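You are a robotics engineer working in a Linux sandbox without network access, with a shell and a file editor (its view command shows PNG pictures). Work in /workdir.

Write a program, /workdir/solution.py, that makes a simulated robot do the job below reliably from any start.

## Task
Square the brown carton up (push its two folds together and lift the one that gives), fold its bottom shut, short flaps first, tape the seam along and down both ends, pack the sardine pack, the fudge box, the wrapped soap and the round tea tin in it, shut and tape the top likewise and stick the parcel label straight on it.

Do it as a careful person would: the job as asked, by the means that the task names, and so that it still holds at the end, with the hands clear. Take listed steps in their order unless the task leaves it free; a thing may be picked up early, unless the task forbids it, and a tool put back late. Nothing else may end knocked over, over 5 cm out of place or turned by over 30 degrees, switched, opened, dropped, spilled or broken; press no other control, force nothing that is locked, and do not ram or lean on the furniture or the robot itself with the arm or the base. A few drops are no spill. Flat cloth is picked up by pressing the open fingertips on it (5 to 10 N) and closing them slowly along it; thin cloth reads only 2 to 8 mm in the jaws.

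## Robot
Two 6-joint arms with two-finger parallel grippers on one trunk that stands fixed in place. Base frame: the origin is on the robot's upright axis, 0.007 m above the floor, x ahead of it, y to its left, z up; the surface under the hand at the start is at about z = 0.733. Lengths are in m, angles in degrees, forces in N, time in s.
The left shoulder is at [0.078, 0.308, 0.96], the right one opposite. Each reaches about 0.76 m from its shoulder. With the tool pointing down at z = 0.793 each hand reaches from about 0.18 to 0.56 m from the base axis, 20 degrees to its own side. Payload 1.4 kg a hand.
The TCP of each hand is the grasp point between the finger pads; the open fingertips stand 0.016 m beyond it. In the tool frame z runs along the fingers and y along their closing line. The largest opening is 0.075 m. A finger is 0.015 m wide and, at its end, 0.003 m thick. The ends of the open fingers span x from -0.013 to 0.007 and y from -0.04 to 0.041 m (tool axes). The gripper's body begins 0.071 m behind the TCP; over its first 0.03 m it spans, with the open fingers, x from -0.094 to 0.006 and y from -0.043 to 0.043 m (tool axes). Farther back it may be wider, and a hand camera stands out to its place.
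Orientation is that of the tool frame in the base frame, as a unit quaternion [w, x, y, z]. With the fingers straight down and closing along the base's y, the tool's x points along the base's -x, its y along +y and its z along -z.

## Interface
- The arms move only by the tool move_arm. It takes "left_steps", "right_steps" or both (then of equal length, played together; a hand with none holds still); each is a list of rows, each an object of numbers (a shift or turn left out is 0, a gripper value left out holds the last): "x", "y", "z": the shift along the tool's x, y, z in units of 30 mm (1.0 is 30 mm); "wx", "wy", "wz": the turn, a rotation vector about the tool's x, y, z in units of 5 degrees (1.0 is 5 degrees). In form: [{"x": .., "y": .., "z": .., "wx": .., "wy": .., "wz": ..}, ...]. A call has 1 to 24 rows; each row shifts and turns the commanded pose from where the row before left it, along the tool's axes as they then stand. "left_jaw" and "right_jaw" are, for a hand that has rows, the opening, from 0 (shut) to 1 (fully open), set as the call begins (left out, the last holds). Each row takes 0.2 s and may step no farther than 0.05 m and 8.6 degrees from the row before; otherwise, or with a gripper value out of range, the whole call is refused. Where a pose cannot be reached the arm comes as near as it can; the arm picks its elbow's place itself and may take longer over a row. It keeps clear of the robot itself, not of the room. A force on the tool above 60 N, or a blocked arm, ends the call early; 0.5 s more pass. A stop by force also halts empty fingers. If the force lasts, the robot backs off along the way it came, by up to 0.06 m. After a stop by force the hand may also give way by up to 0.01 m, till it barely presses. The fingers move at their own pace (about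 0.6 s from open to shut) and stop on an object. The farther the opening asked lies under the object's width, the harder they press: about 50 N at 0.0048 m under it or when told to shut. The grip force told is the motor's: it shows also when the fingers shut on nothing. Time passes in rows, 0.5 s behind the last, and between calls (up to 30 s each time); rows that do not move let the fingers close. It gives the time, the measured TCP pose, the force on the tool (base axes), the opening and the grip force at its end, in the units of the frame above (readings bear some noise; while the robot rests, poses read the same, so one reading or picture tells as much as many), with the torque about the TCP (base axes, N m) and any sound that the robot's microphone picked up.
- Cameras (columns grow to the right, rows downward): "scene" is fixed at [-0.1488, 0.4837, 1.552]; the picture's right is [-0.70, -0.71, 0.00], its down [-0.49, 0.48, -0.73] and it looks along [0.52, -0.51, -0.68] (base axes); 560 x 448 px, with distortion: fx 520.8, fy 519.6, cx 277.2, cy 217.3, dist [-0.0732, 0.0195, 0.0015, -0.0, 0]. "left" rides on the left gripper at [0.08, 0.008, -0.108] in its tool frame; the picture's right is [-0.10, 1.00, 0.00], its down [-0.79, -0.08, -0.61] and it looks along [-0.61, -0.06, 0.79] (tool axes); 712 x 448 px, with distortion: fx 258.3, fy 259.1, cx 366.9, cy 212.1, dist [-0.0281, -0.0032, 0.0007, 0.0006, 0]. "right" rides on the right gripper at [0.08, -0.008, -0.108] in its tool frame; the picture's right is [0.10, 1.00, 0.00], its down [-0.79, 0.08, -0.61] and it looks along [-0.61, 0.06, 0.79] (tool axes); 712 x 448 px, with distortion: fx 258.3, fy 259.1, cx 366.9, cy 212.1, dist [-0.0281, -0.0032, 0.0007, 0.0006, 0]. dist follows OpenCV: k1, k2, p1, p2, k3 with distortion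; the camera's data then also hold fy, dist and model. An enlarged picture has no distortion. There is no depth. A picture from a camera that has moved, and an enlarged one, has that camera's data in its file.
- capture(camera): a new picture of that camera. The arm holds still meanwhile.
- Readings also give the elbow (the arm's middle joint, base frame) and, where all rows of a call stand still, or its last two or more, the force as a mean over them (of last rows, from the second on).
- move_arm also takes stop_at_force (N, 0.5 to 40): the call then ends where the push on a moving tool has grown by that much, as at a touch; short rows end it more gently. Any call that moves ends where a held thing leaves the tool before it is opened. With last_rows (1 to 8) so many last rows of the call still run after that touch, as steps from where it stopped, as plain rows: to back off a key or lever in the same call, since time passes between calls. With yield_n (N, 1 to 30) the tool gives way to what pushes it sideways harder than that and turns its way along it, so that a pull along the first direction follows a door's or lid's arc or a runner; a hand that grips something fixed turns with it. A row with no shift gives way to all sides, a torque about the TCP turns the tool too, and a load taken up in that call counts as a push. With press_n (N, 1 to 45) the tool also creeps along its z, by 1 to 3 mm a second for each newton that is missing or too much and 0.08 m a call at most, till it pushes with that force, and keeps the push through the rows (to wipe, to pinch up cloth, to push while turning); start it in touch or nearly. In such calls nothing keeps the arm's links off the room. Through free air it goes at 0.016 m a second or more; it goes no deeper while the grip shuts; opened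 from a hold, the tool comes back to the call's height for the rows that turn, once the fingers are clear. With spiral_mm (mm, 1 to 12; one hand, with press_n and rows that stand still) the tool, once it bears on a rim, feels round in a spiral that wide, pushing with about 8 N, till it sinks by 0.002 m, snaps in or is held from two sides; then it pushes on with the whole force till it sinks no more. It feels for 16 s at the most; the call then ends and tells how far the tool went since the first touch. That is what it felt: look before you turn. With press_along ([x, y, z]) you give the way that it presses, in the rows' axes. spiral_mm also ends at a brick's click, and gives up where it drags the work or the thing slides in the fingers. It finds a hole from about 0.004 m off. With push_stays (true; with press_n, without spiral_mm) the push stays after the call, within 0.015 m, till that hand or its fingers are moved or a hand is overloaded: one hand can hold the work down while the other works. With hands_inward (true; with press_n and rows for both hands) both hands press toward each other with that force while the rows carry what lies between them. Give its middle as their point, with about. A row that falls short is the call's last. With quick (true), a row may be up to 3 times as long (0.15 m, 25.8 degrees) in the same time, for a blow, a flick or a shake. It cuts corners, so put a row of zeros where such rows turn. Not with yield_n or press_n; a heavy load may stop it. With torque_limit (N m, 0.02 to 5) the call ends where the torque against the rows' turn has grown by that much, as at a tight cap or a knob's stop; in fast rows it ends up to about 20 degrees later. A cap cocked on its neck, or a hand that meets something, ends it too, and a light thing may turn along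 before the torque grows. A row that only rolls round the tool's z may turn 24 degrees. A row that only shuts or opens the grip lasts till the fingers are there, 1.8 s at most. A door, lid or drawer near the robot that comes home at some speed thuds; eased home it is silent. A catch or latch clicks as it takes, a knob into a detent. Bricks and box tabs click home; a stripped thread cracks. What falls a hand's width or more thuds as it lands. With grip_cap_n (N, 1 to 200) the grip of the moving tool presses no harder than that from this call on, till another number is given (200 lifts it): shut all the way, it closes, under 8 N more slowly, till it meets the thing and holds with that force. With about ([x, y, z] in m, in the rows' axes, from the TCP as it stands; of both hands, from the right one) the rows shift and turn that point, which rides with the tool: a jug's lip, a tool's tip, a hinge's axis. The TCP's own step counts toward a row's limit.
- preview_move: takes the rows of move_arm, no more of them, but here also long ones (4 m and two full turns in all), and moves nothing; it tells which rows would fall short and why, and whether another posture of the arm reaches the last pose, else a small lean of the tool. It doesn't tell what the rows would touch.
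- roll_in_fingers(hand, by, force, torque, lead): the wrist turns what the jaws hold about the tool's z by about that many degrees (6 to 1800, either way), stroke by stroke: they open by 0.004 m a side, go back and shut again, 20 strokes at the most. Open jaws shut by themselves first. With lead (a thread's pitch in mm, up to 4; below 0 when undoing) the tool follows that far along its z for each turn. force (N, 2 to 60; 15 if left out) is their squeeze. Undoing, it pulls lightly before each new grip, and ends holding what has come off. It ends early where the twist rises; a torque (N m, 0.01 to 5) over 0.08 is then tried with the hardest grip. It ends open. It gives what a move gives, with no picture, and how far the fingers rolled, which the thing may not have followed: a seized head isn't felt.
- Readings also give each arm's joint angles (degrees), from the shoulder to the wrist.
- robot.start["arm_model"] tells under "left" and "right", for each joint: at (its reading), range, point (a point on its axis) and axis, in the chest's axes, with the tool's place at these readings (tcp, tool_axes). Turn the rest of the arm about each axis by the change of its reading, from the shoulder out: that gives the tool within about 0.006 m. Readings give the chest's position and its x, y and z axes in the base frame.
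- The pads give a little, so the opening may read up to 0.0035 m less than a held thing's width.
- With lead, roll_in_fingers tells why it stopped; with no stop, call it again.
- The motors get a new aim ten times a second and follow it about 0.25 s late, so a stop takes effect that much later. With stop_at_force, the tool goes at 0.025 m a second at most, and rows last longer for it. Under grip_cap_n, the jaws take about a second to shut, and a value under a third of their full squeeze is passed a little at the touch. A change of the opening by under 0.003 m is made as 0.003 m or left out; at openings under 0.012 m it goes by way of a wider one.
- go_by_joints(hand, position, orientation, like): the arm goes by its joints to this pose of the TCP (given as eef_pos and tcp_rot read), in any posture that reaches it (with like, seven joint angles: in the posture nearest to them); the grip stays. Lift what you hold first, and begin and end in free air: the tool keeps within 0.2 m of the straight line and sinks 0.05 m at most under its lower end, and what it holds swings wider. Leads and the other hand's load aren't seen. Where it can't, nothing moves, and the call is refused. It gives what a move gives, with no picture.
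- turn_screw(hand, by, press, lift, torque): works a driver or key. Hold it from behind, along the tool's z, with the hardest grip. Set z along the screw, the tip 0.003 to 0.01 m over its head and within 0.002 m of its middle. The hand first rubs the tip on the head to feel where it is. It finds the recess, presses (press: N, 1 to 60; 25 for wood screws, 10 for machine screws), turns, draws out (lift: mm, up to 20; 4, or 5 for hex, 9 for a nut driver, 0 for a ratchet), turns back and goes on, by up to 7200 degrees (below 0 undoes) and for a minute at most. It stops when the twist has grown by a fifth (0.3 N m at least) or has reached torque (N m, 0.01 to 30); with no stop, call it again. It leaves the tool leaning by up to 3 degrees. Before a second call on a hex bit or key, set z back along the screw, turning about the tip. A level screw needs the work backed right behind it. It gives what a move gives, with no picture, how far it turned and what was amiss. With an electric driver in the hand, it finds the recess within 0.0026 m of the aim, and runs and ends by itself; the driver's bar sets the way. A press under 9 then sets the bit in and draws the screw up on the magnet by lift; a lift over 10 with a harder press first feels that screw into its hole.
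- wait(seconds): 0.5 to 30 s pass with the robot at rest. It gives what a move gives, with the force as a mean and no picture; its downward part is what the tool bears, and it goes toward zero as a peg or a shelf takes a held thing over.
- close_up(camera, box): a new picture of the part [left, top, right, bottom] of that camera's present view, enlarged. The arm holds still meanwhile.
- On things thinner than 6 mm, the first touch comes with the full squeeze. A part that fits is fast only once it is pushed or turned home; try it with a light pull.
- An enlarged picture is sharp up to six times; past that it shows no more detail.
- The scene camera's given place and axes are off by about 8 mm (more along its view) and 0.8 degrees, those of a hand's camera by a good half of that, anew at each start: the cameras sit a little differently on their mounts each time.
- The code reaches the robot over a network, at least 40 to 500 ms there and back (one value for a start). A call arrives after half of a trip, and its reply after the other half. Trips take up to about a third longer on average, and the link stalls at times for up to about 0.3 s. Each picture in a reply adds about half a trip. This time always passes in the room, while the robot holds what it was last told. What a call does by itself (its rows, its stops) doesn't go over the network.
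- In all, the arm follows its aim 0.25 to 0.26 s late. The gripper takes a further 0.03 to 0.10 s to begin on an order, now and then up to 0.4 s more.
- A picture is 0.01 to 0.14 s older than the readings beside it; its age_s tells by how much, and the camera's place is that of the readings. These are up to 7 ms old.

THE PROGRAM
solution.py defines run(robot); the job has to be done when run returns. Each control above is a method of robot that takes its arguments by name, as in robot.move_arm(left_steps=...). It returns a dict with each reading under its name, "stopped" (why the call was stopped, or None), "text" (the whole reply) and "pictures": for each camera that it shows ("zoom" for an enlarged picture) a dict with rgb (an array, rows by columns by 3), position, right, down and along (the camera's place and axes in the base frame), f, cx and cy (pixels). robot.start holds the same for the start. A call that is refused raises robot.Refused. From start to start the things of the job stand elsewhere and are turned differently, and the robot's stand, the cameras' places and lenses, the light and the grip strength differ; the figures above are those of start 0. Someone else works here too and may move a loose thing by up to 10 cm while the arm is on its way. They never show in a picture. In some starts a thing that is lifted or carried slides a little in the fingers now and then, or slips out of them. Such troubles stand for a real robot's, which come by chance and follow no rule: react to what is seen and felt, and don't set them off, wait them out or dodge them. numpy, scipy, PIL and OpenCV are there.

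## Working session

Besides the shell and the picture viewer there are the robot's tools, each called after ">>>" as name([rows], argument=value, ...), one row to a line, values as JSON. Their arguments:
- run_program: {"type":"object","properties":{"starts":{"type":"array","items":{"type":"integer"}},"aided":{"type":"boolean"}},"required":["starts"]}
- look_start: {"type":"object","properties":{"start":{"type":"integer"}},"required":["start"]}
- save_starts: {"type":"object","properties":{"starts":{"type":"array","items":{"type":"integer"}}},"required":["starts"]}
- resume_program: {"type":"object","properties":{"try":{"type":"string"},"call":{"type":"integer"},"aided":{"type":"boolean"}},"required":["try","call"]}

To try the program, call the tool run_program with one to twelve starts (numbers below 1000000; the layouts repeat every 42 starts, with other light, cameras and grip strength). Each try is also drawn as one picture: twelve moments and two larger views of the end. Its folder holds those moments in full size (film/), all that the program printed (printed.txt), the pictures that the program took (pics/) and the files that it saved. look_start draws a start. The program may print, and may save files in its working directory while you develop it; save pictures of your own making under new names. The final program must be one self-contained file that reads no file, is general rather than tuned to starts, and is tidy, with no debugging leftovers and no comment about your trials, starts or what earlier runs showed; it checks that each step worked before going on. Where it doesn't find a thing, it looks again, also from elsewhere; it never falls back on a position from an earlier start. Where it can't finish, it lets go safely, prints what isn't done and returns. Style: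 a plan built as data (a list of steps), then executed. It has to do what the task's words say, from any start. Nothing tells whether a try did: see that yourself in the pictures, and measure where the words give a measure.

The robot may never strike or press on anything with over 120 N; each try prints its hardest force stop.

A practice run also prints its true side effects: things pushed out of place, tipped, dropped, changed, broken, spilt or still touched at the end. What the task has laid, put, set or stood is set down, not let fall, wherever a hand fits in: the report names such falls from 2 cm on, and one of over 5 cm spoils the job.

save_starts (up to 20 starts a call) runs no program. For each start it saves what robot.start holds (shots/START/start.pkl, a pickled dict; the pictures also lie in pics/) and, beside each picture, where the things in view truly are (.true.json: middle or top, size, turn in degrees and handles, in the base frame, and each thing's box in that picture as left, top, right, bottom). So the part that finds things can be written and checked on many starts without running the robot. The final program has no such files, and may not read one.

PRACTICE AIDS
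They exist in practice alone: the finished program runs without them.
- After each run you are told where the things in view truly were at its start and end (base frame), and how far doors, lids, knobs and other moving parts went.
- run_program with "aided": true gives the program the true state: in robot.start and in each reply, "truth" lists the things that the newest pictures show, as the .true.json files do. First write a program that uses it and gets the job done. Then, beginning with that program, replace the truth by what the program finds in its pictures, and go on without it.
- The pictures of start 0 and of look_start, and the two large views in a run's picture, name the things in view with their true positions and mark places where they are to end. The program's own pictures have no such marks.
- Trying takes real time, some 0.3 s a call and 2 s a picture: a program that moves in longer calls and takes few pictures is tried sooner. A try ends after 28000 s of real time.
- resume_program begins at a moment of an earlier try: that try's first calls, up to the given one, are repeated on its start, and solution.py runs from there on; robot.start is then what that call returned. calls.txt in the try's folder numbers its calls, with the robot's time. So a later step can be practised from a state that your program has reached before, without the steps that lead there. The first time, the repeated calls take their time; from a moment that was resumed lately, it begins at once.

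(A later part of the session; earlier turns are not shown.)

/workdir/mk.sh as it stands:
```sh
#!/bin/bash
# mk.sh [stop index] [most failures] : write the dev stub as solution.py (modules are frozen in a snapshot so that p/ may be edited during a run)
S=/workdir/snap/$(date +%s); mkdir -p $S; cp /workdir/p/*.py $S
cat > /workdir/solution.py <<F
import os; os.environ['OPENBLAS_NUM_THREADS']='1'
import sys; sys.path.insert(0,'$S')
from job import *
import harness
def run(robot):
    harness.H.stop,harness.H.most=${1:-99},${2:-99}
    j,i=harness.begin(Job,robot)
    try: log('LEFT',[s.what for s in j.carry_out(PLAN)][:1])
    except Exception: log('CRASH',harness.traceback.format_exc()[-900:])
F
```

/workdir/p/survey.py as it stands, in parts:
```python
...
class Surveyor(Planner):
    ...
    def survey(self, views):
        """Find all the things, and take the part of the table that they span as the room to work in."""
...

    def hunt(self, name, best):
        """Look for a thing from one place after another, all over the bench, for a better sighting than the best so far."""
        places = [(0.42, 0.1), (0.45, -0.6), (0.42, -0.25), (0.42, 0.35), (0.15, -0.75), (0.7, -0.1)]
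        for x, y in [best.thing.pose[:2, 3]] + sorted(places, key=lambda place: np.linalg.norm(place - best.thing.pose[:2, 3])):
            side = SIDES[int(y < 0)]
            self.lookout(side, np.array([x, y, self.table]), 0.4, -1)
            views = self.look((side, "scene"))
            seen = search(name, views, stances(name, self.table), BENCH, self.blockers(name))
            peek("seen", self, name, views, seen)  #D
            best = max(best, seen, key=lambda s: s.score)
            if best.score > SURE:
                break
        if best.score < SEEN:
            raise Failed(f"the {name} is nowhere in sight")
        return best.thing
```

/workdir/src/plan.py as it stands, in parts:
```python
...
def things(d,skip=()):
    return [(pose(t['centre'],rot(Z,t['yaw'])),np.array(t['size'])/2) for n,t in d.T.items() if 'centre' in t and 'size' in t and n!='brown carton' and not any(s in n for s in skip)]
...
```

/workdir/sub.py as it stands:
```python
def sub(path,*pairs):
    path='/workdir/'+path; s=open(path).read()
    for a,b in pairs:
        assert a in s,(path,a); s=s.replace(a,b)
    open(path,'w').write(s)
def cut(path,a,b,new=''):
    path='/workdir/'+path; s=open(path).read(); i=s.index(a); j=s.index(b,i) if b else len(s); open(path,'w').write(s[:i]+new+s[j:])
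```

```bash
cd /workdir; cat p/gunner.py; cat p/packer.py
```

```text
from turner import *

# ---------------------------------------------------------------- handling the tape gun


def gun_grips(for_taping):
    """Tool poses on the gun's handle, and what each costs. For taping, the hand's camera has to be over the roll."""
    tilt, ahead = (grid(range(14, 30, 3), [1]) if for_taping else grid(range(-5, 36, 5), (1, -1))).T
    return pose(-0.004 * Z, rot(Y, -tilt) @ axes(-Z, ahead[:, None] * X)), ((tilt - 20) / (9 if for_taping else 40)) ** 2


def gun_hauls(gun):
    """The ways to handle a fallen gun, the best first: tool poses on it, its width there, the height to carry it at,
    the stance in which to let it go and the one that it ends in.

    If it stands, it is taken by its roll and tipped over. On its wrong side, it is stood up. Else it is dragged by its roller."""
    if abs(gun.pose[2, 2]) < 0.5:
        tilt, way = grid(range(-60, 61, 15), (1, -1)).T
        roll, pitch = max(GUN_STANCES, key=lambda stance: gun_stance(0, *stance)[2, :3] @ gun.pose[2, :3])
        grips = pose(ROLL * [1, 1, 0], axes(-gun.pose[2, :3] * [1, 1, 0], y=way[:, None] * Z) @ rot(Y, tilt)) @ pose(-0.028 * Z)
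        return [(grips, 0.056, 0.02, (roll / 2, pitch), (0, pitch))]
    yaw, tilt = grid((-20, 0, 20, 160, 180, 200), range(-44, 45, 22)).T
    drag = pose(R=rot(Z, yaw) @ axes(-Z * np.sign(gun.pose[2, 2]), y=Y) @ rot(Y, tilt)) @ pose(-0.006 * Z), 2 * ROLLER, 0.003
    if gun.pose[2, 2] > 0:
        return [(*drag, (0, 0), (0, 0))]
    return [(GUN_HOLD @ turn(X, 180) @ gun_grips(False)[0], 0.022, 0.06, GUN_STANCES[2], GUN_STANCES[2]), (*drag, (180, 0), (180, 0))]


class Gunner(Turner):
    """Moves the tape gun with the right hand, also from wherever it has fallen."""

    @property
    def gun(self):
        return self.things["tape gun"]

    def find_gun(self):
        self.things["tape gun"] = self.hunt("tape gun")

    def gun_amiss(self):
        """How far the gun lies from its place, and by how much it is turned."""
        return gap(*(gun.pose @ pose(GUN_MIDDLE) for gun in (self.gun, self.home["tape gun"])))

    def gun_places(self, steps):
        """Level frames for the gun, shifted and turned about its roll from where it belongs, and what each costs for lack of room."""
        gun = self.home["tape gun"]
        roll = apply(gun.pose, ROLL)
        places = pose(roll + steps * [1, 1, 0], rot(Z, steps[:, 2])) @ pose(-roll)
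        return places @ gun.pose @ GUN_HOLD, self.crowding(places, shape("tape gun", gun), self.solids("tape gun"), 0.03, 0.03)

    def gun_cost(self, errand):
        """What it costs to take the gun by its handle for an errand. That is of no use unless it lies on its proper side."""
        return self.pick_plan("right", errand)[0] if self.gun.pose[2, 2] > 0.5 else np.inf

    def haul_plan(self, grips, width, rise, let_go, ends):
        """The best way to bring the gun nearer to its place with one of these grips, the jaws' opening for it, and the gun's pose after it."""
        gun, others = self.gun, self.solids("tape gun")
        steps = grid(np.arange(-0.25, 0.11, 0.05), np.arange(-0.15, 0.16, 0.05), range(-100, 101, 20))
        spots = pose((apply(gun.pose, ROLL) + steps) * [1, 1, 0], rot(Z, heading(gun.pose[:3, 0]) + steps[:, 2]))
        goals, rests, flat = (spots @ gun_stance(self.table, *stance) for stance in (let_go, ends, (0, 0)))
        costs = sum(gap(flat @ part, self.home["tape gun"].pose @ part)[0] for part in (pose(), GUN_HOLD, pose(HANDLE))) / 0.15
        for poses in (blend(gun.pose, goals, 0.33), blend(gun.pose, goals, 0.67), rests):
            costs += 0.2 * self.crowding(poses @ inv(gun.pose), shape("tape gun", gun), others, 0.03, 0.06)
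        n, k, lean = grid(np.argsort(costs)[:150], range(len(grips)), (0, -14, 14)).astype(int).T
        first, last, opening = gun.pose @ grips[k] @ turn(X, lean), goals[n] @ grips[k], min(OPEN, width + 0.03)
        carried = [first, *(pose(rise * Z) @ blend(first, last, part) for part in (0, 0.5, 1)), last, last @ pose(-0.07 * Z)]
        stages = [Stage(pose(0.05 * Z) @ first @ pose(-0.025 * Z), opening, self.solids())] + [Stage(poses, opening, others) for poses in carried]
        choice = self.choose("right", stages, 0.5 * (costs[n] - costs.min()) + np.abs(lean) / 10 + 1 + first[:, 2, 2])
        return choice, opening, rests[n[choice.index]]

    def haul_gun(self):
        """Bring a fallen gun one step nearer to lying as it should."""
        gun = self.gun
        for grips, width, rise, let_go, ends in gun_hauls(gun):
            choice, opening, rest = self.haul_plan(grips, width, rise, let_go, ends)
            log("   haul", width, let_go, why(choice), mm(apply(rest, ROLL)), heading(rest[:3, 0]))  #D
            if choice.cost < 1.5 * FAIR:
                break
        self.make_way(choice)
        self.come_to([choice], [opening])
        if self.close_look("right", "tape gun"):
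            self.seize("right", "tape gun", self.gun.pose @ inv(gun.pose) @ choice.poses[1], width, SQUEEZE["tape gun"])
            self.load["right"] = Load(weight=GUN_WEIGHT * (rise > 0.01), middle=apply(inv(choice.poses[1]) @ gun.pose, GUN_MIDDLE))
            self.move({"right": choice.poses[2:5]}, 0.07)
            self.move({"right": choice.poses[5]}, GENTLY)
            self.release("right", opening)
            self.things["tape gun"] = Thing(rest)
            self.move({"right": choice.poses[6]}, GENTLY)
            self.lookout("right", apply(rest, GUN_MIDDLE), 0.4, -1)
            self.close_look("right", "tape gun")

    def move_gun(self, errand):
        """Lay the gun at one of the errand's goals. If it has fallen so that its handle is of no use, haul it round first."""
        for _ in range(5):
            if self.gun_cost(errand) < 2 * FAIR:
                break
            self.haul_gun()
        self.put(self.take(errand, ["right"]), errand)
        self.close_look("right", "tape gun")

    def take_gun(self, errand):
        """Take the gun for an errand. If the wrist cannot do so where it lies, lay it more handily first."""
        for most in (FAIR, DOABLE, DOABLE):
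            if self.gun_cost(errand) < most:
                break
            steps = grid(np.arange(-0.12, 0.05, 0.02), np.arange(0, 0.13, 0.02), range(-10, 51, 10))
            goals, costs = self.gun_places(steps)
            costs += self.rate("right", [Stage(goals @ errand.grips[errand.prefer.argmin()], OPEN, self.solids("tape gun"))], stay=0)
            costs += np.linalg.norm(steps / [0.15, 0.15, 90], axis=1)
            best = np.argsort(costs)[:20]
            self.move_gun(Errand("tape gun", *gun_grips(False), goals[best], costs[best] - costs.min()))
        self.take(errand, ["right"])

    def return_gun(self, attempt):
        """Lay the gun back where it belongs; by way of another grip, if the wrist cannot do so with this one."""
        steps = grid(np.arange(-0.12, 0.05, 0.01), np.arange(-0.02, 0.13, 0.01), range(-15, 51, 5))
        goals, costs = self.gun_places(steps)
        amiss = np.linalg.norm(steps / [0.028, 0.028, 17], axis=1)
        near = Errand("tape gun", *gun_grips(False), goals, costs - costs.min() + np.minimum(amiss, 1) ** 2 + 2 * (amiss > 1) + 0.1 * amiss)
        if self.load["right"].name:
            self.check_held("right")
            self.put("right", near)
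            self.close_look("right", "tape gun")
        for again in (True, True, False):
            far, turned = self.gun_amiss()
            log("   gun is off by", mm(far), turned)  #D
            if far < 0.035 and turned < 21:
                return
            if again:
                self.move_gun(near._replace(goals=goals[amiss < 1], costs=amiss[amiss < 1] ** 2))
        raise Failed("the tape gun is not back in its place")
from taper import *

# ---------------------------------------------------------------- packing

# How high the floor inside the carton lies. Where the goods go, in their order: how far towards an end, and how far away from the robot.
FLOOR, BERTHS = 0.0075, ((0.057, 0.044), (0.057, 0.046), (0.052, -0.016), (0.022, -0.016))

# The tint that the card gives to the light in there.
LIGHT_INSIDE = np.float32([0.08, 0.13])


class Packer(Taper):
    """Lays the goods side by side in the carton."""

    def watch_packed(self, free=SIDES):
        """Look at the carton. What is packed has gone with it."""
        carton = self.watch(free=free)
        self.things.update({name: thing._replace(pose=carton.pose @ thing.pose) for name, thing in self.packed.items()})
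        return carton

    def look_inside(self, name):
        """Look down into the carton: note where the packed goods lie by now, and the named one if it shows there."""
        floor = ground(self.carton.pose, self.table + FLOOR)
        poses = viewpoints("right", floor[:3, 3], (0.36, 0.4), (80, 88))
        self.go("right", self.choose("right", [Stage(poses, OPEN, self.solids(), other=self.joints("left"))], stay=0.3).poses[0], OPEN)
        views, area = self.look(["right"]), np.repeat(floor[:2, 3], 2) + [-0.12, 0.12, -0.12, 0.12]
        views[0].tones[..., :2] -= LIGHT_INSIDE
        for good in {*self.packed, name}:
            ways = [way._replace(form=self.things[good].form) for way in stances(good, self.table + FLOOR)]
            seen = search(good, views, ways, area, shape("carton", self.carton), lift=0.003, form=[0.02])
            peek("seen", self, good, views, seen)  #D
            if seen.score > SEEN and (np.abs(apply(inv(floor), seen.thing.pose[:3, 3])[:2]) < [LENGTH / 2, WIDTH / 2]).all():
                self.note_packed(good, seen.thing)

    def note_packed(self, name, thing):
        self.things[name], self.packed[name] = thing, thing._replace(pose=inv(self.carton.pose) @ thing.pose)

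    def packing(self, name, half):
        """The errand of laying a good with these half sizes at the next berth, or else where there is room, or else on another good."""
        along, across = BERTHS[len(self.packed)]
        floor = ground(self.carton.pose, self.table + FLOOR) @ turn(Z, 180 * (self.carton.pose[0, 1] < 0))
        others = moved(inv(floor), [shape(other, self.things[other])[0] for other in self.packed])
        spots = grid(np.linspace(-0.063, 0.063, 19), (-0.023, -0.017, -0.011, 0.01, 0.028, 0.039, 0.045), [0])
        spots = np.vstack([spots] + [other.pose[:3, 3] * [1, 1, 2] for other in others])
        costs = np.minimum(((np.abs(spots[:, 0]) - along) / 0.016) ** 2 + ((spots[:, 1] - across) / 0.007) ** 2, 2.5) + 2 * (spots[:, 2] > 0)
        rim = corners([Solid(pose(0.01 * Z), half * [1, 1, 0], None, GOODS[name][2])])
        reach = spots[:, None] + np.vstack([rim, rim * [0.5, 1, 1] * (half[0] > 0.03), rim * [1, 0, 1], grid([0], (-1, 0, 1), [1]) * [0, half[1] + 0.004, 0.01]])
        for other in others:
            costs += (spots[:, 2] == 0) * 4 * np.maximum(0, 1 - distance(reach, other).min(1) / 0.007) ** 2
        lean = 8 + 270 * spots[:, 1]
        goals = floor @ pose(spots + np.outer(half[2] + half[1] * np.radians(lean), Z), rot(X, lean))[costs < costs.min() + 2]
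        fence = [Solid(plate.pose @ pose(0.03 * Y), plate.half + 0.03 * Y) for hinge, plate in carton_plates(self.carton).items() if "bottom" not in hinge]
        fence += [other._replace(half=other.half - 0.011) for other in moved(floor, others)]
        return Errand(name, *grips_on(half), np.r_[goals, goals @ turn(Z, 180)], np.tile(costs[costs < costs.min() + 2] - costs.min(), 2), HEIGHT + FLAP + 0.025, fence)

    def bring_near(self, name):
        """Set a good where the right hand can take it. If other goods fill that part of the table, one of them is moved first."""
        thing = self.things[name]
        offers = [(costs[0] + 6 * (other != name), spots[0], other) for other in GOODS if other not in self.packed
                  for spots, costs in [self.free_spots(name, thing, (), 5, other)]]
        spot, other = cheapest(offers)[1:]
        log("   offers", [(o[2], o[0]) for o in offers])  #D
        if other != name:
            self.shift_aside(other, [Solid(spot, level_frames(name, thing)[1])])
        self.shift_aside(name, handy=5)

    def pack(self, attempt, name):
        """Lay a good in the carton. One that is out of the right hand's reach is first brought nearer."""
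        self.watch_packed()
        if attempt:
            self.look_inside(name)
        if name in self.packed:
            return self.forget_packed()
        self.review()
        if attempt:
            self.things[name] = self.hunt(name)
        errand = self.packing(name, level_frames(name, self.things[name])[1])
        cost = self.pick_plan("right", errand)[0]
        log("   pack", name, cost)  #D
        if cost > FAIR:
            self.bring_near(name)
        self.take(errand, ["right"])
        half = level_frames(name, self.load["right"].thing._replace(pose=self.load["right"].grip @ self.load["right"].thing.pose))[1]
        for _ in range(3):
            carton, choice = self.carton, self.put_plan("right", self.packing(name, half))
            self.make_way(choice)
            self.come_to([choice], [None])
            self.check_held("right")
            if gap(self.watch_packed(free=()).pose, carton.pose)[0] < 0.01:
                break
        self.put("right", self.packing(name, half))
        self.note_packed(name, self.things[name])
        self.look_inside(name)
        self.forget_packed()

    def forget_packed(self):
        self.things = {name: thing for name, thing in self.things.items() if name not in self.packed}
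```

```bash
cd /workdir; cat > e1.py <<'E'
from sub import *
sub('p/survey.py',
("def hunt(self, name, best):","def hunt(self, name, best=None):"),
('''        places = [(0.42, 0.1), (0.45, -0.6)''','''        best = best or Sighting(self.things[name], 0, None, None)
        places = [(0.42, 0.1), (0.45, -0.6)'''))
E
PYTHONPATH=. python3 e1.py; ./mk.sh 1; cd t; timeout 300 python3 smoke.py return_gun 2>&1 | tail -5
```

```text
return_gun ok
```

>>> run_program(starts=[24,31,32,33,34,35,36,37,38,39,40,41], aided=true)

```text
start 24: the program ran to its end; ended at 72 s after 46 calls; force stops 0; side effects: none; picture: runs/109_start24/film.png
truly, at the start (base frame, m): brown carton middle [0.293, -0.375, 0.737], turned -125.0 degrees; sardine pack middle [0.378, 0.081, 0.748], turned 76.0 degrees; brown carton inside top [0.257, -0.35, 0.824], turned -125.0 degrees; fudge box middle [0.251, -0.143, 0.752], turned -20.0 degrees; wrapped soap middle [0.444, -0.12, 0.748], turned -28.0 degrees; round tea tin middle [0.348, -0.191, 0.756], turned -135.0 degrees; parcel label middle [0.517, -0.227, 0.81], turned -134.0 degrees; brown carton left wall middle [0.313, -0.347, 0.744], turned to 2.0 degrees (shut 90.0, open 0.0); brown carton left bottom flap middle [0.239, -0.295, 0.744], turned to 0.0 degrees (shut 90.0, open 0.0); brown carton front bottom flap middle [0.216, -0.322, 0.737], turned to 0.0 degrees (shut 90.0, open 0.0); brown carton left top flap middle [0.387, -0.398, 0.744], turned to 0.0 degrees (shut 90.0, open 0.0); brown carton front top flap middle [0.37, -0.429, 0.737], turned to 0.0 degrees (shut 90.0, open 0.0); brown carton back wall middle [0.197, -0.515, 0.747], turned to 178.0 degrees (shut 90.0, open 0.0); brown carton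 back bottom flap middle [0.12, -0.462, 0.747], turned to 0.0 degrees (shut 90.0, open 0.0); brown carton back top flap middle [0.274, -0.569, 0.747], turned to 0.0 degrees (shut 90.0, open 0.0); brown carton right wall middle [0.177, -0.544, 0.74], turned to 2.0 degrees (shut 90.0, open 0.0)
truly, at the end (base frame, m): brown carton middle [0.293, -0.375, 0.737], turned -125.0 degrees; sardine pack middle [0.378, 0.081, 0.748], turned 76.0 degrees; brown carton inside top [0.257, -0.35, 0.824], turned -125.0 degrees; fudge box middle [0.251, -0.143, 0.752], turned -20.0 degrees; wrapped soap middle [0.444, -0.12, 0.748], turned -28.0 degrees; round tea tin middle [0.348, -0.191, 0.756], turned -135.0 degrees; parcel label middle [0.517, -0.227, 0.81], turned -134.0 degrees; brown carton left wall middle [0.313, -0.347, 0.744], turned to 2.0 degrees (shut 90.0, open 0.0); brown carton left top flap middle [0.387, -0.398, 0.744], turned to 0.0 degrees (shut 90.0, open 0.0); brown carton front top flap middle [0.37, -0.429, 0.737], turned to 0.0 degrees (shut 90.0, open 0.0); brown carton left bottom flap middle [0.239, -0.295, 0.744], turned to 0.0 degrees (shut 90.0, open 0.0); brown carton front bottom flap middle [0.216, -0.322, 0.737], turned to 0.0 degrees (shut 90.0, open 0.0); brown carton back wall middle [0.197, -0.515, 0.747], turned to 178.0 degrees (shut 90.0, open 0.0); brown carton back top flap middle [0.274, -0.569, 0.747], turned to 0.0 degrees (shut 90.0, open 0.0); label feeder middle [0.536, -0.245, 0.773], turned -134.0 degrees; brown carton back bottom flap middle [0.12, -0.462, 0.747], turned to 0.0 degrees (shut 90.0, open 0.0)
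truly, parts that move: brown carton left wall turns from 90 (shut) to 0 (open) degrees: 2 at the start, 2 to 2 on the way, 2 at the end; brown carton left bottom flap turns from 90 (shut) to 0 (open) degrees: 0 at the start, 0 to 0 on the way, 0 at the end; brown carton front bottom flap turns from 90 (shut) to 0 (open) degrees: 0 at the start, 0 to 0 on the way, 0 at the end; brown carton left top flap turns from 90 (shut) to 0 (open) degrees: 0 at the start, 0 to 0 on the way, 0 at the end; brown carton front top flap turns from 90 (shut) to 0 (open) degrees: 0 at the start, 0 to 0 on the way, 0 at the end; brown carton back wall turns from 90 (shut) to 0 (open) degrees: 178 at the start, 178 to 178 on the way, 178 at the end; brown carton back bottom flap turns from 90 (shut) to 0 (open) degrees: 0 at the start, 0 to 0 on the way, 0 at the end; brown carton back top flap turns from 90 (shut) to 0 (open) degrees: 0 at the start, 0 to 0 on the way, 0 at the end

start 31: the program ran to its end; ended at 84 s after 44 calls; force stops 0; side effects: none; picture: runs/109_start31/film.png
truly, at the start (base frame, m): brown carton middle [0.356, -0.159, 0.743], turned -94.0 degrees; sardine pack middle [0.328, 0.238, 0.754], turned -105.0 degrees; brown carton inside top [0.311, -0.156, 0.83], turned -94.0 degrees; fudge box middle [0.273, 0.076, 0.76], turned 132.0 degrees; wrapped soap middle [0.404, 0.054, 0.755], turned 60.0 degrees; round tea tin middle [0.499, 0.024, 0.762], turned 49.0 degrees; parcel label middle [0.52, 0.142, 0.817], turned -91.0 degrees; brown carton left bottom flap middle [0.268, -0.118, 0.75], turned to 0.0 degrees (shut 90.0, open 0.0); brown carton left wall middle [0.358, -0.124, 0.75], turned to 2.0 degrees (shut 90.0,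 open 0.0); brown carton front bottom flap middle [0.262, -0.153, 0.743], turned to 0.0 degrees (shut 90.0, open 0.0); brown carton left top flap middle [0.448, -0.129, 0.75], turned to 0.0 degrees (shut 90.0, open 0.0); brown carton front top flap middle [0.449, -0.164, 0.743], turned to 0.0 degrees (shut 90.0, open 0.0); brown carton back bottom flap middle [0.252, -0.322, 0.753], turned to 0.0 degrees (shut 90.0, open 0.0); brown carton back wall middle [0.345, -0.328, 0.753], turned to 178.0 degrees (shut 90.0, open 0.0); brown carton right bottom flap middle [0.253, -0.358, 0.746], turned to -0.0 degrees (shut 90.0, open 0.0); brown carton right wall middle [0.343, -0.363, 0.746], turned to 2.0 degrees (shut 90.0, open 0.0)
truly, at the end (base frame, m): brown carton middle [0.356, -0.159, 0.743], turned -94.0 degrees; sardine pack middle [0.328, 0.238, 0.754], turned -105.0 degrees; brown carton inside top [0.311, -0.156, 0.83], turned -94.0 degrees; fudge box middle [0.273, 0.076, 0.76], turned 132.0 degrees; wrapped soap middle [0.404, 0.054, 0.755], turned 60.0 degrees; round tea tin middle [0.499, 0.024, 0.762], turned 49.0 degrees; parcel label middle [0.52, 0.142, 0.817], turned -91.0 degrees; brown carton back bottom flap middle [0.252, -0.322, 0.753], turned to 0.0 degrees (shut 90.0, open 0.0); brown carton right bottom flap middle [0.253, -0.358, 0.746], turned to -0.0 degrees (shut 90.0, open 0.0); brown carton back wall middle [0.345, -0.328, 0.753], turned to 178.0 degrees (shut 90.0, open 0.0); brown carton right wall middle [0.343, -0.363, 0.746], turned to 2.0 degrees (shut 90.0, open 0.0); brown carton right top flap middle [0.433, -0.369, 0.746], turned to -0.0 degrees (shut 90.0, open 0.0); brown carton back top flap middle [0.439, -0.334, 0.753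], turned to 0.0 degrees (shut 90.0, open 0.0); brown carton front bottom flap middle [0.262, -0.153, 0.743], turned to 0.0 degrees (shut 90.0, open 0.0); blue tape gun middle [0.424, -0.545, 0.77], turned 1.0 degrees; brown carton left bottom flap middle [0.268, -0.118, 0.75], turned to 0.0 degrees (shut 90.0, open 0.0)
truly, parts that move: brown carton left bottom flap turns from 90 (shut) to 0 (open) degrees: 0 at the start, 0 to 0 on the way, 0 at the end; brown carton left wall turns from 90 (shut) to 0 (open) degrees: 2 at the start, 2 to 2 on the way, 2 at the end; brown carton front bottom flap turns from 90 (shut) to 0 (open) degrees: 0 at the start, 0 to 0 on the way, 0 at the end; brown carton left top flap turns from 90 (shut) to 0 (open) degrees: 0 at the start, 0 to 0 on the way, 0 at the end; brown carton front top flap turns from 90 (shut) to 0 (open) degrees: 0 at the start, 0 to 0 on the way, 0 at the end; brown carton back bottom flap turns from 90 (shut) to 0 (open) degrees: 0 at the start, 0 to 0 on the way, 0 at the end; brown carton back wall turns from 90 (shut) to 0 (open) degrees: 178 at the start, 178 to 178 on the way, 178 at the end; brown carton right bottom flap turns from 90 (shut) to 0 (open) degrees: -0 at the start, -0 to -0 on the way, -0 at the end

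start 32: the program ran to its end; ended at 83 s after 44 calls; force stops 0; side effects: none; picture: runs/109_start32/film.png
truly, at the start (base frame, m): brown carton middle [0.437, -0.087, 0.742], turned -64.0 degrees; sardine pack middle [0.354, 0.382, 0.753], turned -172.0 degrees; brown carton inside top [0.396, -0.107, 0.829], turned -64.0 degrees; fudge box middle [0.357, 0.172, 0.758], turned 83.0 degrees; wrapped soap middle [0.444, 0.322, 0.755], turned -172.0 degrees; round tea tin middle [0.449, 0.174, 0.759], turned 78.0 degrees; parcel label middle [0.556, 0.163, 0.815], turned -99.0 degrees; brown carton left bottom flap middle [0.34, -0.095, 0.749], turned to 0.0 degrees (shut 90.0, open 0.0); brown carton front bottom flap middle [0.352, -0.128, 0.742], turned to 0.0 degrees (shut 90.0, open 0.0); brown carton left wall middle [0.422, -0.056, 0.749], turned to 2.0 degrees (shut 90.0, open 0.0); brown carton back bottom flap middle [0.425, -0.281, 0.752], turned to 0.0 degrees (shut 90.0, open 0.0); brown carton left top flap middle [0.503, -0.017, 0.749], turned to 0.0 degrees (shut 90.0, open 0.0); brown carton back wall middle [0.51, -0.241, 0.752], turned to 178.0 degrees (shut 90.0, open 0.0); brown carton front top flap middle [0.521, -0.047, 0.742], turned to 0.0 degrees (shut 90.0, open 0.0); brown carton back top flap middle [0.595, -0.2, 0.752], turned to 0.0 degrees (shut 90.0, open 0.0); label feeder middle [0.582, 0.159, 0.778], turned -99.0 degrees
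truly, at the end (base frame, m): brown carton middle [0.437, -0.087, 0.742], turned -64.0 degrees; sardine pack middle [0.354, 0.382, 0.753], turned -172.0 degrees; brown carton inside top [0.396, -0.107, 0.829], turned -64.0 degrees; fudge box middle [0.357, 0.172, 0.758], turned 83.0 degrees; wrapped soap middle [0.444, 0.322, 0.755], turned -172.0 degrees; round tea tin middle [0.449, 0.174, 0.759], turned 78.0 degrees; parcel label middle [0.556, 0.163, 0.815], turned -99.0 degrees; brown carton back bottom flap middle [0.425, -0.281, 0.752], turned to 0.0 degrees (shut 90.0, open 0.0); brown carton left bottom flap middle [0.34, -0.095, 0.749], turned to 0.0 degrees (shut 90.0, open 0.0); brown carton back wall middle [0.51, -0.241, 0.752], turned to 178.0 degrees (shut 90.0, open 0.0); brown carton left wall middle [0.422, -0.056, 0.749], turned to 2.0 degrees (shut 90.0, open 0.0); brown carton front bottom flap middle [0.352, -0.128, 0.742], turned to 0.0 degrees (shut 90.0, open 0.0); brown carton left top flap middle [0.503, -0.017, 0.749], turned to 0.0 degrees (shut 90.0, open 0.0); brown carton front top flap middle [0.521, -0.047, 0.742], turned to 0.0 degrees (shut 90.0, open 0.0); brown carton back top flap middle [0.595, -0.2, 0.752], turned to 0.0 degrees (shut 90.0, open 0.0); label feeder middle [0.582, 0.159, 0.778], turned -99.0 degrees
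truly, parts that move: brown carton left bottom flap turns from 90 (shut) to 0 (open) degrees: 0 at the start, 0 to 0 on the way, 0 at the end; brown carton front bottom flap turns from 90 (shut) to 0 (open) degrees: 0 at the start, 0 to 0 on the way, 0 at the end; brown carton left wall turns from 90 (shut) to 0 (open) degrees: 2 at the start, 2 to 2 on the way, 2 at the end; brown carton back bottom flap turns from 90 (shut) to 0 (open) degrees: 0 at the start, 0 to 0 on the way, 0 at the end; brown carton left top flap turns from 90 (shut) to 0 (open) degrees: 0 at the start, 0 to 0 on the way, 0 at the end; brown carton back wall turns from 90 (shut) to 0 (open) degrees: 178 at the start, 178 to 178 on the way, 178 at the end; brown carton front top flap turns from 90 (shut) to 0 (open) degrees: 0 at the start, 0 to 0 on the way, 0 at the end; brown carton back top flap turns from 90 (shut) to 0 (open) degrees: 0 at the start, 0 to 0 on the way, 0 at the end

start 33: the program ran to its end; ended at 107 s after 47 calls; force stops 0; side effects: none; picture: runs/109_start33/film.png
truly, at the start (base frame, m): brown carton middle [0.464, -0.326, 0.737], turned -82.0 degrees; sardine pack middle [0.342, 0.17, 0.749], turned 75.0 degrees; brown carton inside top [0.42, -0.332, 0.824], turned -82.0 degrees; fudge box middle [0.335, -0.073, 0.754], turned -28.0 degrees; wrapped soap middle [0.459, 0.112, 0.749], turned -116.0 degrees; round tea tin middle [0.522, -0.128, 0.754], turned 52.0 degrees; parcel label middle [0.613, -0.001, 0.81], turned -88.0 degrees; brown carton left bottom flap middle [0.37, -0.304, 0.744], turned to 0.0 degrees (shut 90.0, open 0.0); brown carton front bottom flap middle [0.371, -0.339, 0.737], turned to 0.0 degrees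 (shut 90.0, open 0.0); brown carton left wall middle [0.459, -0.291, 0.744], turned to 2.0 degrees (shut 90.0, open 0.0); brown carton back bottom flap middle [0.395, -0.507, 0.747], turned to 0.0 degrees (shut 90.0, open 0.0); brown carton left top flap middle [0.548, -0.279, 0.744], turned to 0.0 degrees (shut 90.0, open 0.0); brown carton front top flap middle [0.557, -0.313, 0.737], turned to 0.0 degrees (shut 90.0, open 0.0); brown carton back wall middle [0.487, -0.494, 0.747], turned to 178.0 degrees (shut 90.0, open 0.0); brown carton right bottom flap middle [0.403, -0.542, 0.74], turned to -0.0 degrees (shut 90.0, open 0.0); brown carton right wall middle [0.492, -0.529, 0.74], turned to 2.0 degrees (shut 90.0, open 0.0)
truly, at the end (base frame, m): brown carton middle [0.464, -0.326, 0.737], turned -82.0 degrees; sardine pack middle [0.342, 0.17, 0.749], turned 75.0 degrees; brown carton inside top [0.42, -0.332, 0.824], turned -82.0 degrees; fudge box middle [0.335, -0.073, 0.754], turned -28.0 degrees; wrapped soap middle [0.459, 0.112, 0.749], turned -116.0 degrees; round tea tin middle [0.522, -0.128, 0.754], turned 52.0 degrees; parcel label middle [0.613, -0.001, 0.81], turned -88.0 degrees; brown carton front bottom flap middle [0.371, -0.339, 0.737], turned to 0.0 degrees (shut 90.0, open 0.0); brown carton left bottom flap middle [0.37, -0.304, 0.744], turned to 0.0 degrees (shut 90.0, open 0.0); brown carton back bottom flap middle [0.395, -0.507, 0.747], turned to 0.0 degrees (shut 90.0, open 0.0); brown carton left wall middle [0.459, -0.291, 0.744], turned to 2.0 degrees (shut 90.0, open 0.0); brown carton right bottom flap middle [0.403, -0.542, 0.74], turned to -0.0 degrees (shut 90.0, open 0.0); brown carton back wall middle [0.487, -0.494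, 0.747], turned to 178.0 degrees (shut 90.0, open 0.0); brown carton right wall middle [0.492, -0.529, 0.74], turned to 2.0 degrees (shut 90.0, open 0.0); brown carton left top flap middle [0.548, -0.279, 0.744], turned to 0.0 degrees (shut 90.0, open 0.0); brown carton front top flap middle [0.557, -0.313, 0.737], turned to 0.0 degrees (shut 90.0, open 0.0)
truly, parts that move: brown carton left bottom flap turns from 90 (shut) to 0 (open) degrees: 0 at the start, 0 to 0 on the way, 0 at the end; brown carton front bottom flap turns from 90 (shut) to 0 (open) degrees: 0 at the start, 0 to 0 on the way, 0 at the end; brown carton left wall turns from 90 (shut) to 0 (open) degrees: 2 at the start, 2 to 2 on the way, 2 at the end; brown carton back bottom flap turns from 90 (shut) to 0 (open) degrees: 0 at the start, 0 to 0 on the way, 0 at the end; brown carton left top flap turns from 90 (shut) to 0 (open) degrees: 0 at the start, 0 to 0 on the way, 0 at the end; brown carton front top flap turns from 90 (shut) to 0 (open) degrees: 0 at the start, 0 to 0 on the way, 0 at the end; brown carton back wall turns from 90 (shut) to 0 (open) degrees: 178 at the start, 178 to 178 on the way, 178 at the end; brown carton right bottom flap turns from 90 (shut) to 0 (open) degrees: -0 at the start, -0 to -0 on the way, -0 at the end

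start 34: the program ran to its end; ended at 79 s after 45 calls; force stops 0; side effects: none; picture: runs/109_start34/film.png
truly, at the start (base frame, m): brown carton middle [0.386, -0.246, 0.735], turned -85.0 degrees; sardine pack middle [0.399, 0.148, 0.746], turned 164.0 degrees; brown carton inside top [0.341, -0.251, 0.821], turned -85.0 degrees; fudge box middle [0.328, -0.046, 0.752], turned -28.0 degrees; wrapped soap middle [0.546, -0.05, 0.747], turned -95.0 degrees; round tea tin middle [0.452, -0.055, 0.751], turned -116.0 degrees; parcel label middle [0.633, -0.065, 0.808], turned -112.0 degrees; brown carton front bottom flap middle [0.292, -0.255, 0.735], turned to 0.0 degrees (shut 90.0, open 0.0); brown carton left wall middle [0.382, -0.211, 0.742], turned to 2.0 degrees (shut 90.0, open 0.0); brown carton left bottom flap middle [0.293, -0.22, 0.742], turned to 0.0 degrees (shut 90.0, open 0.0); brown carton back wall middle [0.402, -0.416, 0.744], turned to 178.0 degrees (shut 90.0, open 0.0); brown carton back bottom flap middle [0.308, -0.424, 0.744], turned to 0.0 degrees (shut 90.0, open 0.0); brown carton front top flap middle [0.479, -0.237, 0.735], turned to 0.0 degrees (shut 90.0, open 0.0); brown carton left top flap middle [0.472, -0.203, 0.742], turned to 0.0 degrees (shut 90.0, open 0.0); brown carton back top flap middle [0.495, -0.407, 0.744], turned to 0.0 degrees (shut 90.0, open 0.0); blue tape gun middle [0.373, -0.647, 0.762], turned 16.0 degrees
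truly, at the end (base frame, m): brown carton middle [0.386, -0.246, 0.735], turned -85.0 degrees; sardine pack middle [0.399, 0.148, 0.746], turned 164.0 degrees; brown carton inside top [0.341, -0.251, 0.821], turned -85.0 degrees; fudge box middle [0.328, -0.046, 0.752], turned -28.0 degrees; wrapped soap middle [0.546, -0.05, 0.747], turned -95.0 degrees; round tea tin middle [0.452, -0.055, 0.751], turned -116.0 degrees; parcel label middle [0.633, -0.065, 0.808], turned -112.0 degrees; brown carton back bottom flap middle [0.308, -0.424, 0.744], turned to 0.0 degrees (shut 90.0, open 0.0); brown carton back wall middle [0.402, -0.416, 0.744], turned to 178.0 degrees (shut 90.0, open 0.0); brown carton front bottom flap middle [0.292, -0.255, 0.735], turned to 0.0 degrees (shut 90.0, open 0.0); brown carton back top flap middle [0.495, -0.407, 0.744], turned to 0.0 degrees (shut 90.0, open 0.0); brown carton left bottom flap middle [0.293, -0.22, 0.742], turned to 0.0 degrees (shut 90.0, open 0.0); brown carton left wall middle [0.382, -0.211, 0.742], turned to 2.0 degrees (shut 90.0, open 0.0); blue tape gun middle [0.373, -0.647, 0.762], turned 16.0 degrees; brown carton front top flap middle [0.479, -0.237, 0.735], turned to 0.0 degrees (shut 90.0, open 0.0); brown carton left top flap middle [0.472, -0.203, 0.742], turned to 0.0 degrees (shut 90.0, open 0.0)
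truly, parts that move: brown carton front bottom flap turns from 90 (shut) to 0 (open) degrees: 0 at the start, 0 to 0 on the way, 0 at the end; brown carton left wall turns from 90 (shut) to 0 (open) degrees: 2 at the start, 2 to 2 on the way, 2 at the end; brown carton left bottom flap turns from 90 (shut) to 0 (open) degrees: 0 at the start, 0 to 0 on the way, 0 at the end; brown carton back wall turns from 90 (shut) to 0 (open) degrees: 178 at the start, 178 to 178 on the way, 178 at the end; brown carton back bottom flap turns from 90 (shut) to 0 (open) degrees: 0 at the start, 0 to 0 on the way, 0 at the end; brown carton front top flap turns from 90 (shut) to 0 (open) degrees: 0 at the start, 0 to 0 on the way, 0 at the end; brown carton left top flap turns from 90 (shut) to 0 (open) degrees: 0 at the start, 0 to 0 on the way, 0 at the end; brown carton back top flap turns from 90 (shut) to 0 (open) degrees: 0 at the start, 0 to 0 on the way, 0 at the end

start 35: the program ran to its end; ended at 84 s after 45 calls; force stops 0; side effects: none; picture: runs/109_start35/film.png
truly, at the start (base frame, m): brown carton middle [0.473, -0.244, 0.752], turned -99.0 degrees; sardine pack middle [0.438, 0.149, 0.763], turned -29.0 degrees; brown carton inside top [0.429, -0.238, 0.838], turned -99.0 degrees; fudge box middle [0.612, 0.124, 0.767], turned -19.0 degrees; wrapped soap middle [0.528, -0.022, 0.764], turned -83.0 degrees; round tea tin middle [0.437, -0.005, 0.768], turned -5.0 degrees; parcel label middle [0.636, -0.006, 0.825], turned -99.0 degrees; brown carton left bottom flap middle [0.389, -0.196, 0.758], turned to 0.0 degrees (shut 90.0, open 0.0); brown carton front bottom flap middle [0.38, -0.23, 0.752], turned to 0.0 degrees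 (shut 90.0, open 0.0); brown carton back bottom flap middle [0.355, -0.398, 0.761], turned to 0.0 degrees (shut 90.0, open 0.0); brown carton left wall middle [0.478, -0.21, 0.758], turned to 2.0 degrees (shut 90.0, open 0.0); brown carton back wall middle [0.447, -0.412, 0.761], turned to 178.0 degrees (shut 90.0, open 0.0); brown carton left top flap middle [0.567, -0.223, 0.758], turned to 0.0 degrees (shut 90.0, open 0.0); brown carton front top flap middle [0.566, -0.259, 0.752], turned to 0.0 degrees (shut 90.0, open 0.0); brown carton back top flap middle [0.54, -0.427, 0.761], turned to 0.0 degrees (shut 90.0, open 0.0)
truly, at the end (base frame, m): brown carton middle [0.473, -0.244, 0.752], turned -99.0 degrees; sardine pack middle [0.438, 0.149, 0.763], turned -29.0 degrees; brown carton inside top [0.429, -0.238, 0.838], turned -99.0 degrees; fudge box middle [0.612, 0.124, 0.767], turned -19.0 degrees; wrapped soap middle [0.528, -0.022, 0.764], turned -83.0 degrees; round tea tin middle [0.437, -0.005, 0.768], turned -5.0 degrees; parcel label middle [0.636, -0.006, 0.825], turned -99.0 degrees; brown carton back bottom flap middle [0.355, -0.398, 0.761], turned to 0.0 degrees (shut 90.0, open 0.0); brown carton back wall middle [0.447, -0.412, 0.761], turned to 178.0 degrees (shut 90.0, open 0.0); brown carton front bottom flap middle [0.38, -0.23, 0.752], turned to 0.0 degrees (shut 90.0, open 0.0); brown carton back top flap middle [0.54, -0.427, 0.761], turned to 0.0 degrees (shut 90.0, open 0.0); brown carton left bottom flap middle [0.389, -0.196, 0.758], turned to 0.0 degrees (shut 90.0, open 0.0); brown carton left wall middle [0.478, -0.21, 0.758], turned to 2.0 degrees (shut 90.0, open 0.0); blue tape gun middle [0.423, -0.698, 0.779], turned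 1.0 degrees; brown carton front top flap middle [0.566, -0.259, 0.752], turned to 0.0 degrees (shut 90.0, open 0.0); brown carton left top flap middle [0.567, -0.223, 0.758], turned to 0.0 degrees (shut 90.0, open 0.0)
truly, parts that move: brown carton left bottom flap turns from 90 (shut) to 0 (open) degrees: 0 at the start, 0 to 0 on the way, 0 at the end; brown carton front bottom flap turns from 90 (shut) to 0 (open) degrees: 0 at the start, 0 to 0 on the way, 0 at the end; brown carton back bottom flap turns from 90 (shut) to 0 (open) degrees: 0 at the start, 0 to 0 on the way, 0 at the end; brown carton left wall turns from 90 (shut) to 0 (open) degrees: 2 at the start, 2 to 2 on the way, 2 at the end; brown carton back wall turns from 90 (shut) to 0 (open) degrees: 178 at the start, 178 to 178 on the way, 178 at the end; brown carton left top flap turns from 90 (shut) to 0 (open) degrees: 0 at the start, 0 to 0 on the way, 0 at the end; brown carton front top flap turns from 90 (shut) to 0 (open) degrees: 0 at the start, 0 to 0 on the way, 0 at the end; brown carton back top flap turns from 90 (shut) to 0 (open) degrees: 0 at the start, 0 to 0 on the way, 0 at the end

start 36: the program ran to its end; ended at 88 s after 46 calls; force stops 0; side effects: none; picture: runs/109_start36/film.png
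truly, at the start (base frame, m): brown carton middle [0.463, -0.101, 0.745], turned -67.0 degrees; sardine pack middle [0.35, 0.305, 0.756], turned 52.0 degrees; brown carton inside top [0.422, -0.118, 0.832], turned -67.0 degrees; fudge box middle [0.472, 0.352, 0.76], turned 176.0 degrees; wrapped soap middle [0.475, 0.152, 0.757], turned 65.0 degrees; round tea tin middle [0.341, 0.137, 0.763], turned 114.0 degrees; parcel label middle [0.566, 0.201, 0.819], turned -88.0 degrees; brown carton left bottom flap middle [0.366, -0.103, 0.752], turned to 0.0 degrees (shut 90.0, open 0.0); brown carton front bottom flap middle [0.377, -0.137, 0.745], turned to 0.0 degrees (shut 90.0, open 0.0); brown carton left wall middle [0.449, -0.068, 0.752], turned to 2.0 degrees (shut 90.0, open 0.0); brown carton back bottom flap middle [0.443, -0.294, 0.755], turned to 0.0 degrees (shut 90.0, open 0.0); brown carton left top flap middle [0.532, -0.033, 0.752], turned to 0.0 degrees (shut 90.0, open 0.0); brown carton front top flap middle [0.549, -0.064, 0.745], turned to 0.0 degrees (shut 90.0, open 0.0); brown carton back wall middle [0.529, -0.257, 0.755], turned to 178.0 degrees (shut 90.0, open 0.0); brown carton back top flap middle [0.616, -0.22, 0.755], turned to 0.0 degrees (shut 90.0, open 0.0)
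truly, at the end (base frame, m): brown carton middle [0.463, -0.101, 0.745], turned -67.0 degrees; sardine pack middle [0.35, 0.305, 0.756], turned 52.0 degrees; brown carton inside top [0.422, -0.118, 0.832], turned -67.0 degrees; fudge box middle [0.472, 0.352, 0.76], turned 176.0 degrees; wrapped soap middle [0.475, 0.152, 0.757], turned 65.0 degrees; round tea tin middle [0.341, 0.137, 0.763], turned 114.0 degrees; parcel label middle [0.566, 0.201, 0.819], turned -88.0 degrees; brown carton back bottom flap middle [0.443, -0.294, 0.755], turned to 0.0 degrees (shut 90.0, open 0.0); brown carton left bottom flap middle [0.366, -0.103, 0.752], turned to 0.0 degrees (shut 90.0, open 0.0); brown carton left wall middle [0.449, -0.068, 0.752], turned to 2.0 degrees (shut 90.0, open 0.0); brown carton front bottom flap middle [0.377, -0.137, 0.745], turned to 0.0 degrees (shut 90.0, open 0.0); brown carton back wall middle [0.529, -0.257, 0.755], turned to 178.0 degrees (shut 90.0, open 0.0); blue tape gun middle [0.546, -0.558, 0.772], turned 7.0 degrees; brown carton left top flap middle [0.532, -0.033, 0.752], turned to 0.0 degrees (shut 90.0, open 0.0); brown carton front top flap middle [0.549, -0.064, 0.745], turned to 0.0 degrees (shut 90.0, open 0.0); label feeder middle [0.592, 0.203, 0.781], turned -88.0 degrees
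truly, parts that move: brown carton left bottom flap turns from 90 (shut) to 0 (open) degrees: 0 at the start, 0 to 0 on the way, 0 at the end; brown carton front bottom flap turns from 90 (shut) to 0 (open) degrees: 0 at the start, 0 to 0 on the way, 0 at the end; brown carton left wall turns from 90 (shut) to 0 (open) degrees: 2 at the start, 2 to 2 on the way, 2 at the end; brown carton back bottom flap turns from 90 (shut) to 0 (open) degrees: 0 at the start, 0 to 0 on the way, 0 at the end; brown carton left top flap turns from 90 (shut) to 0 (open) degrees: 0 at the start, 0 to 0 on the way, 0 at the end; brown carton front top flap turns from 90 (shut) to 0 (open) degrees: 0 at the start, 0 to 0 on the way, 0 at the end; brown carton back wall turns from 90 (shut) to 0 (open) degrees: 178 at the start, 178 to 178 on the way, 178 at the end; brown carton back top flap turns from 90 (shut) to 0 (open) degrees: 0 at the start, 0 to 0 on the way, 0 at the end

start 37: the program ran to its end; ended at 82 s after 45 calls; force stops 0; side effects: none; picture: runs/109_start37/film.png
truly, at the start (base frame, m): brown carton middle [0.477, -0.037, 0.741], turned -80.0 degrees; sardine pack middle [0.277, 0.313, 0.753], turned 109.0 degrees; brown carton inside top [0.433, -0.045, 0.828], turned -80.0 degrees; fudge box middle [0.342, 0.185, 0.757], turned -109.0 degrees; wrapped soap middle [0.425, 0.346, 0.754], turned 44.0 degrees; round tea tin middle [0.459, 0.14, 0.761], turned -101.0 degrees; parcel label middle [0.571, 0.28, 0.815], turned -52.0 degrees; brown carton left bottom flap middle [0.382, -0.018, 0.748], turned to 0.0 degrees (shut 90.0, open 0.0); brown carton front bottom flap middle [0.385, -0.054, 0.741], turned to 0.0 degrees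 (shut 90.0, open 0.0); brown carton back bottom flap middle [0.415, -0.221, 0.751], turned to 0.0 degrees (shut 90.0, open 0.0); brown carton left wall middle [0.471, -0.002, 0.748], turned to 2.0 degrees (shut 90.0, open 0.0); label feeder middle [0.591, 0.296, 0.777], turned -52.0 degrees; brown carton right bottom flap middle [0.425, -0.255, 0.744], turned to -0.0 degrees (shut 90.0, open 0.0); brown carton back wall middle [0.507, -0.204, 0.751], turned to 178.0 degrees (shut 90.0, open 0.0); brown carton left top flap middle [0.559, 0.014, 0.748], turned to 0.0 degrees (shut 90.0, open 0.0); brown carton front top flap middle [0.569, -0.02, 0.741], turned to 0.0 degrees (shut 90.0, open 0.0)
truly, at the end (base frame, m): brown carton middle [0.477, -0.037, 0.741], turned -80.0 degrees; sardine pack middle [0.277, 0.313, 0.753], turned 109.0 degrees; brown carton inside top [0.433, -0.045, 0.828], turned -80.0 degrees; fudge box middle [0.342, 0.185, 0.757], turned -109.0 degrees; wrapped soap middle [0.425, 0.346, 0.754], turned 44.0 degrees; round tea tin middle [0.459, 0.14, 0.761], turned -101.0 degrees; parcel label middle [0.571, 0.28, 0.815], turned -52.0 degrees; brown carton right bottom flap middle [0.425, -0.255, 0.744], turned to -0.0 degrees (shut 90.0, open 0.0); brown carton left bottom flap middle [0.382, -0.018, 0.748], turned to 0.0 degrees (shut 90.0, open 0.0); brown carton back bottom flap middle [0.415, -0.221, 0.751], turned to 0.0 degrees (shut 90.0, open 0.0); brown carton front bottom flap middle [0.385, -0.054, 0.741], turned to 0.0 degrees (shut 90.0, open 0.0); brown carton left wall middle [0.471, -0.002, 0.748], turned to 2.0 degrees (shut 90.0, open 0.0); blue tape gun middle [0.527, -0.475, 0.769], turned 18.0 degrees; brown carton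 right wall middle [0.514, -0.239, 0.744], turned to 2.0 degrees (shut 90.0, open 0.0); brown carton back wall middle [0.507, -0.204, 0.751], turned to 178.0 degrees (shut 90.0, open 0.0); brown carton left top flap middle [0.559, 0.014, 0.748], turned to 0.0 degrees (shut 90.0, open 0.0)
truly, parts that move: brown carton left bottom flap turns from 90 (shut) to 0 (open) degrees: 0 at the start, 0 to 0 on the way, 0 at the end; brown carton front bottom flap turns from 90 (shut) to 0 (open) degrees: 0 at the start, 0 to 0 on the way, 0 at the end; brown carton back bottom flap turns from 90 (shut) to 0 (open) degrees: 0 at the start, 0 to 0 on the way, 0 at the end; brown carton left wall turns from 90 (shut) to 0 (open) degrees: 2 at the start, 2 to 2 on the way, 2 at the end; brown carton right bottom flap turns from 90 (shut) to 0 (open) degrees: -0 at the start, -0 to -0 on the way, -0 at the end; brown carton back wall turns from 90 (shut) to 0 (open) degrees: 178 at the start, 178 to 178 on the way, 178 at the end; brown carton left top flap turns from 90 (shut) to 0 (open) degrees: 0 at the start, 0 to 0 on the way, 0 at the end; brown carton front top flap turns from 90 (shut) to 0 (open) degrees: 0 at the start, 0 to 0 on the way, 0 at the end

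start 38: the program ran to its end; ended at 82 s after 46 calls; force stops 0; side effects: none; picture: runs/109_start38/film.png
truly, at the start (base frame, m): brown carton middle [0.443, -0.228, 0.747], turned -99.0 degrees; sardine pack middle [0.446, 0.181, 0.758], turned -164.0 degrees; brown carton inside top [0.399, -0.221, 0.834], turned -99.0 degrees; fudge box middle [0.472, -0.003, 0.763], turned 69.0 degrees; wrapped soap middle [0.675, 0.063, 0.76], turned 168.0 degrees; round tea tin middle [0.374, -0.043, 0.766], turned 144.0 degrees; parcel label middle [0.648, -0.067, 0.821], turned -74.0 degrees; brown carton left bottom flap middle [0.359, -0.179, 0.754], turned to 0.0 degrees (shut 90.0, open 0.0); brown carton front bottom flap middle [0.35, -0.214, 0.747], turned to 0.0 degrees (shut 90.0, open 0.0); brown carton left wall middle [0.448, -0.193, 0.754], turned to 2.0 degrees (shut 90.0, open 0.0); brown carton back bottom flap middle [0.324, -0.382, 0.757], turned to 0.0 degrees (shut 90.0, open 0.0); brown carton back wall middle [0.417, -0.396, 0.757], turned to 178.0 degrees (shut 90.0, open 0.0); brown carton left top flap middle [0.537, -0.207, 0.754], turned to 0.0 degrees (shut 90.0, open 0.0); brown carton front top flap middle [0.536, -0.242, 0.747], turned to 0.0 degrees (shut 90.0, open 0.0); brown carton back top flap middle [0.51, -0.41, 0.757], turned to 0.0 degrees (shut 90.0, open 0.0); label feeder middle [0.673, -0.06, 0.783], turned -74.0 degrees
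truly, at the end (base frame, m): brown carton middle [0.443, -0.228, 0.747], turned -99.0 degrees; sardine pack middle [0.446, 0.181, 0.758], turned -164.0 degrees; brown carton inside top [0.399, -0.221, 0.834], turned -99.0 degrees; fudge box middle [0.472, -0.003, 0.763], turned 69.0 degrees; wrapped soap middle [0.675, 0.063, 0.76], turned 168.0 degrees; round tea tin middle [0.374, -0.043, 0.766], turned 144.0 degrees; parcel label middle [0.648, -0.067, 0.821], turned -74.0 degrees; brown carton back bottom flap middle [0.324, -0.382, 0.757], turned to 0.0 degrees (shut 90.0, open 0.0); brown carton back wall middle [0.417, -0.396, 0.757], turned to 178.0 degrees (shut 90.0, open 0.0); brown carton back top flap middle [0.51, -0.41, 0.757], turned to 0.0 degrees (shut 90.0, open 0.0); brown carton front bottom flap middle [0.35, -0.214, 0.747], turned to 0.0 degrees (shut 90.0, open 0.0); brown carton left bottom flap middle [0.359, -0.179, 0.754], turned to 0.0 degrees (shut 90.0, open 0.0); blue tape gun middle [0.395, -0.617, 0.775], turned -2.0 degrees; brown carton left wall middle [0.448, -0.193, 0.754], turned to 2.0 degrees (shut 90.0, open 0.0); brown carton front top flap middle [0.536, -0.242, 0.747], turned to 0.0 degrees (shut 90.0, open 0.0); brown carton left top flap middle [0.537, -0.207, 0.754], turned to 0.0 degrees (shut 90.0, open 0.0)
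truly, parts that move: brown carton left bottom flap turns from 90 (shut) to 0 (open) degrees: 0 at the start, 0 to 0 on the way, 0 at the end; brown carton front bottom flap turns from 90 (shut) to 0 (open) degrees: 0 at the start, 0 to 0 on the way, 0 at the end; brown carton left wall turns from 90 (shut) to 0 (open) degrees: 2 at the start, 2 to 2 on the way, 2 at the end; brown carton back bottom flap turns from 90 (shut) to 0 (open) degrees: 0 at the start, 0 to 0 on the way, 0 at the end; brown carton back wall turns from 90 (shut) to 0 (open) degrees: 178 at the start, 178 to 178 on the way, 178 at the end; brown carton left top flap turns from 90 (shut) to 0 (open) degrees: 0 at the start, 0 to 0 on the way, 0 at the end; brown carton front top flap turns from 90 (shut) to 0 (open) degrees: 0 at the start, 0 to 0 on the way, 0 at the end; brown carton back top flap turns from 90 (shut) to 0 (open) degrees: 0 at the start, 0 to 0 on the way, 0 at the end

start 39: the program ran to its end; ended at 82 s after 45 calls; force stops 0; side effects: none; picture: runs/109_start39/film.png
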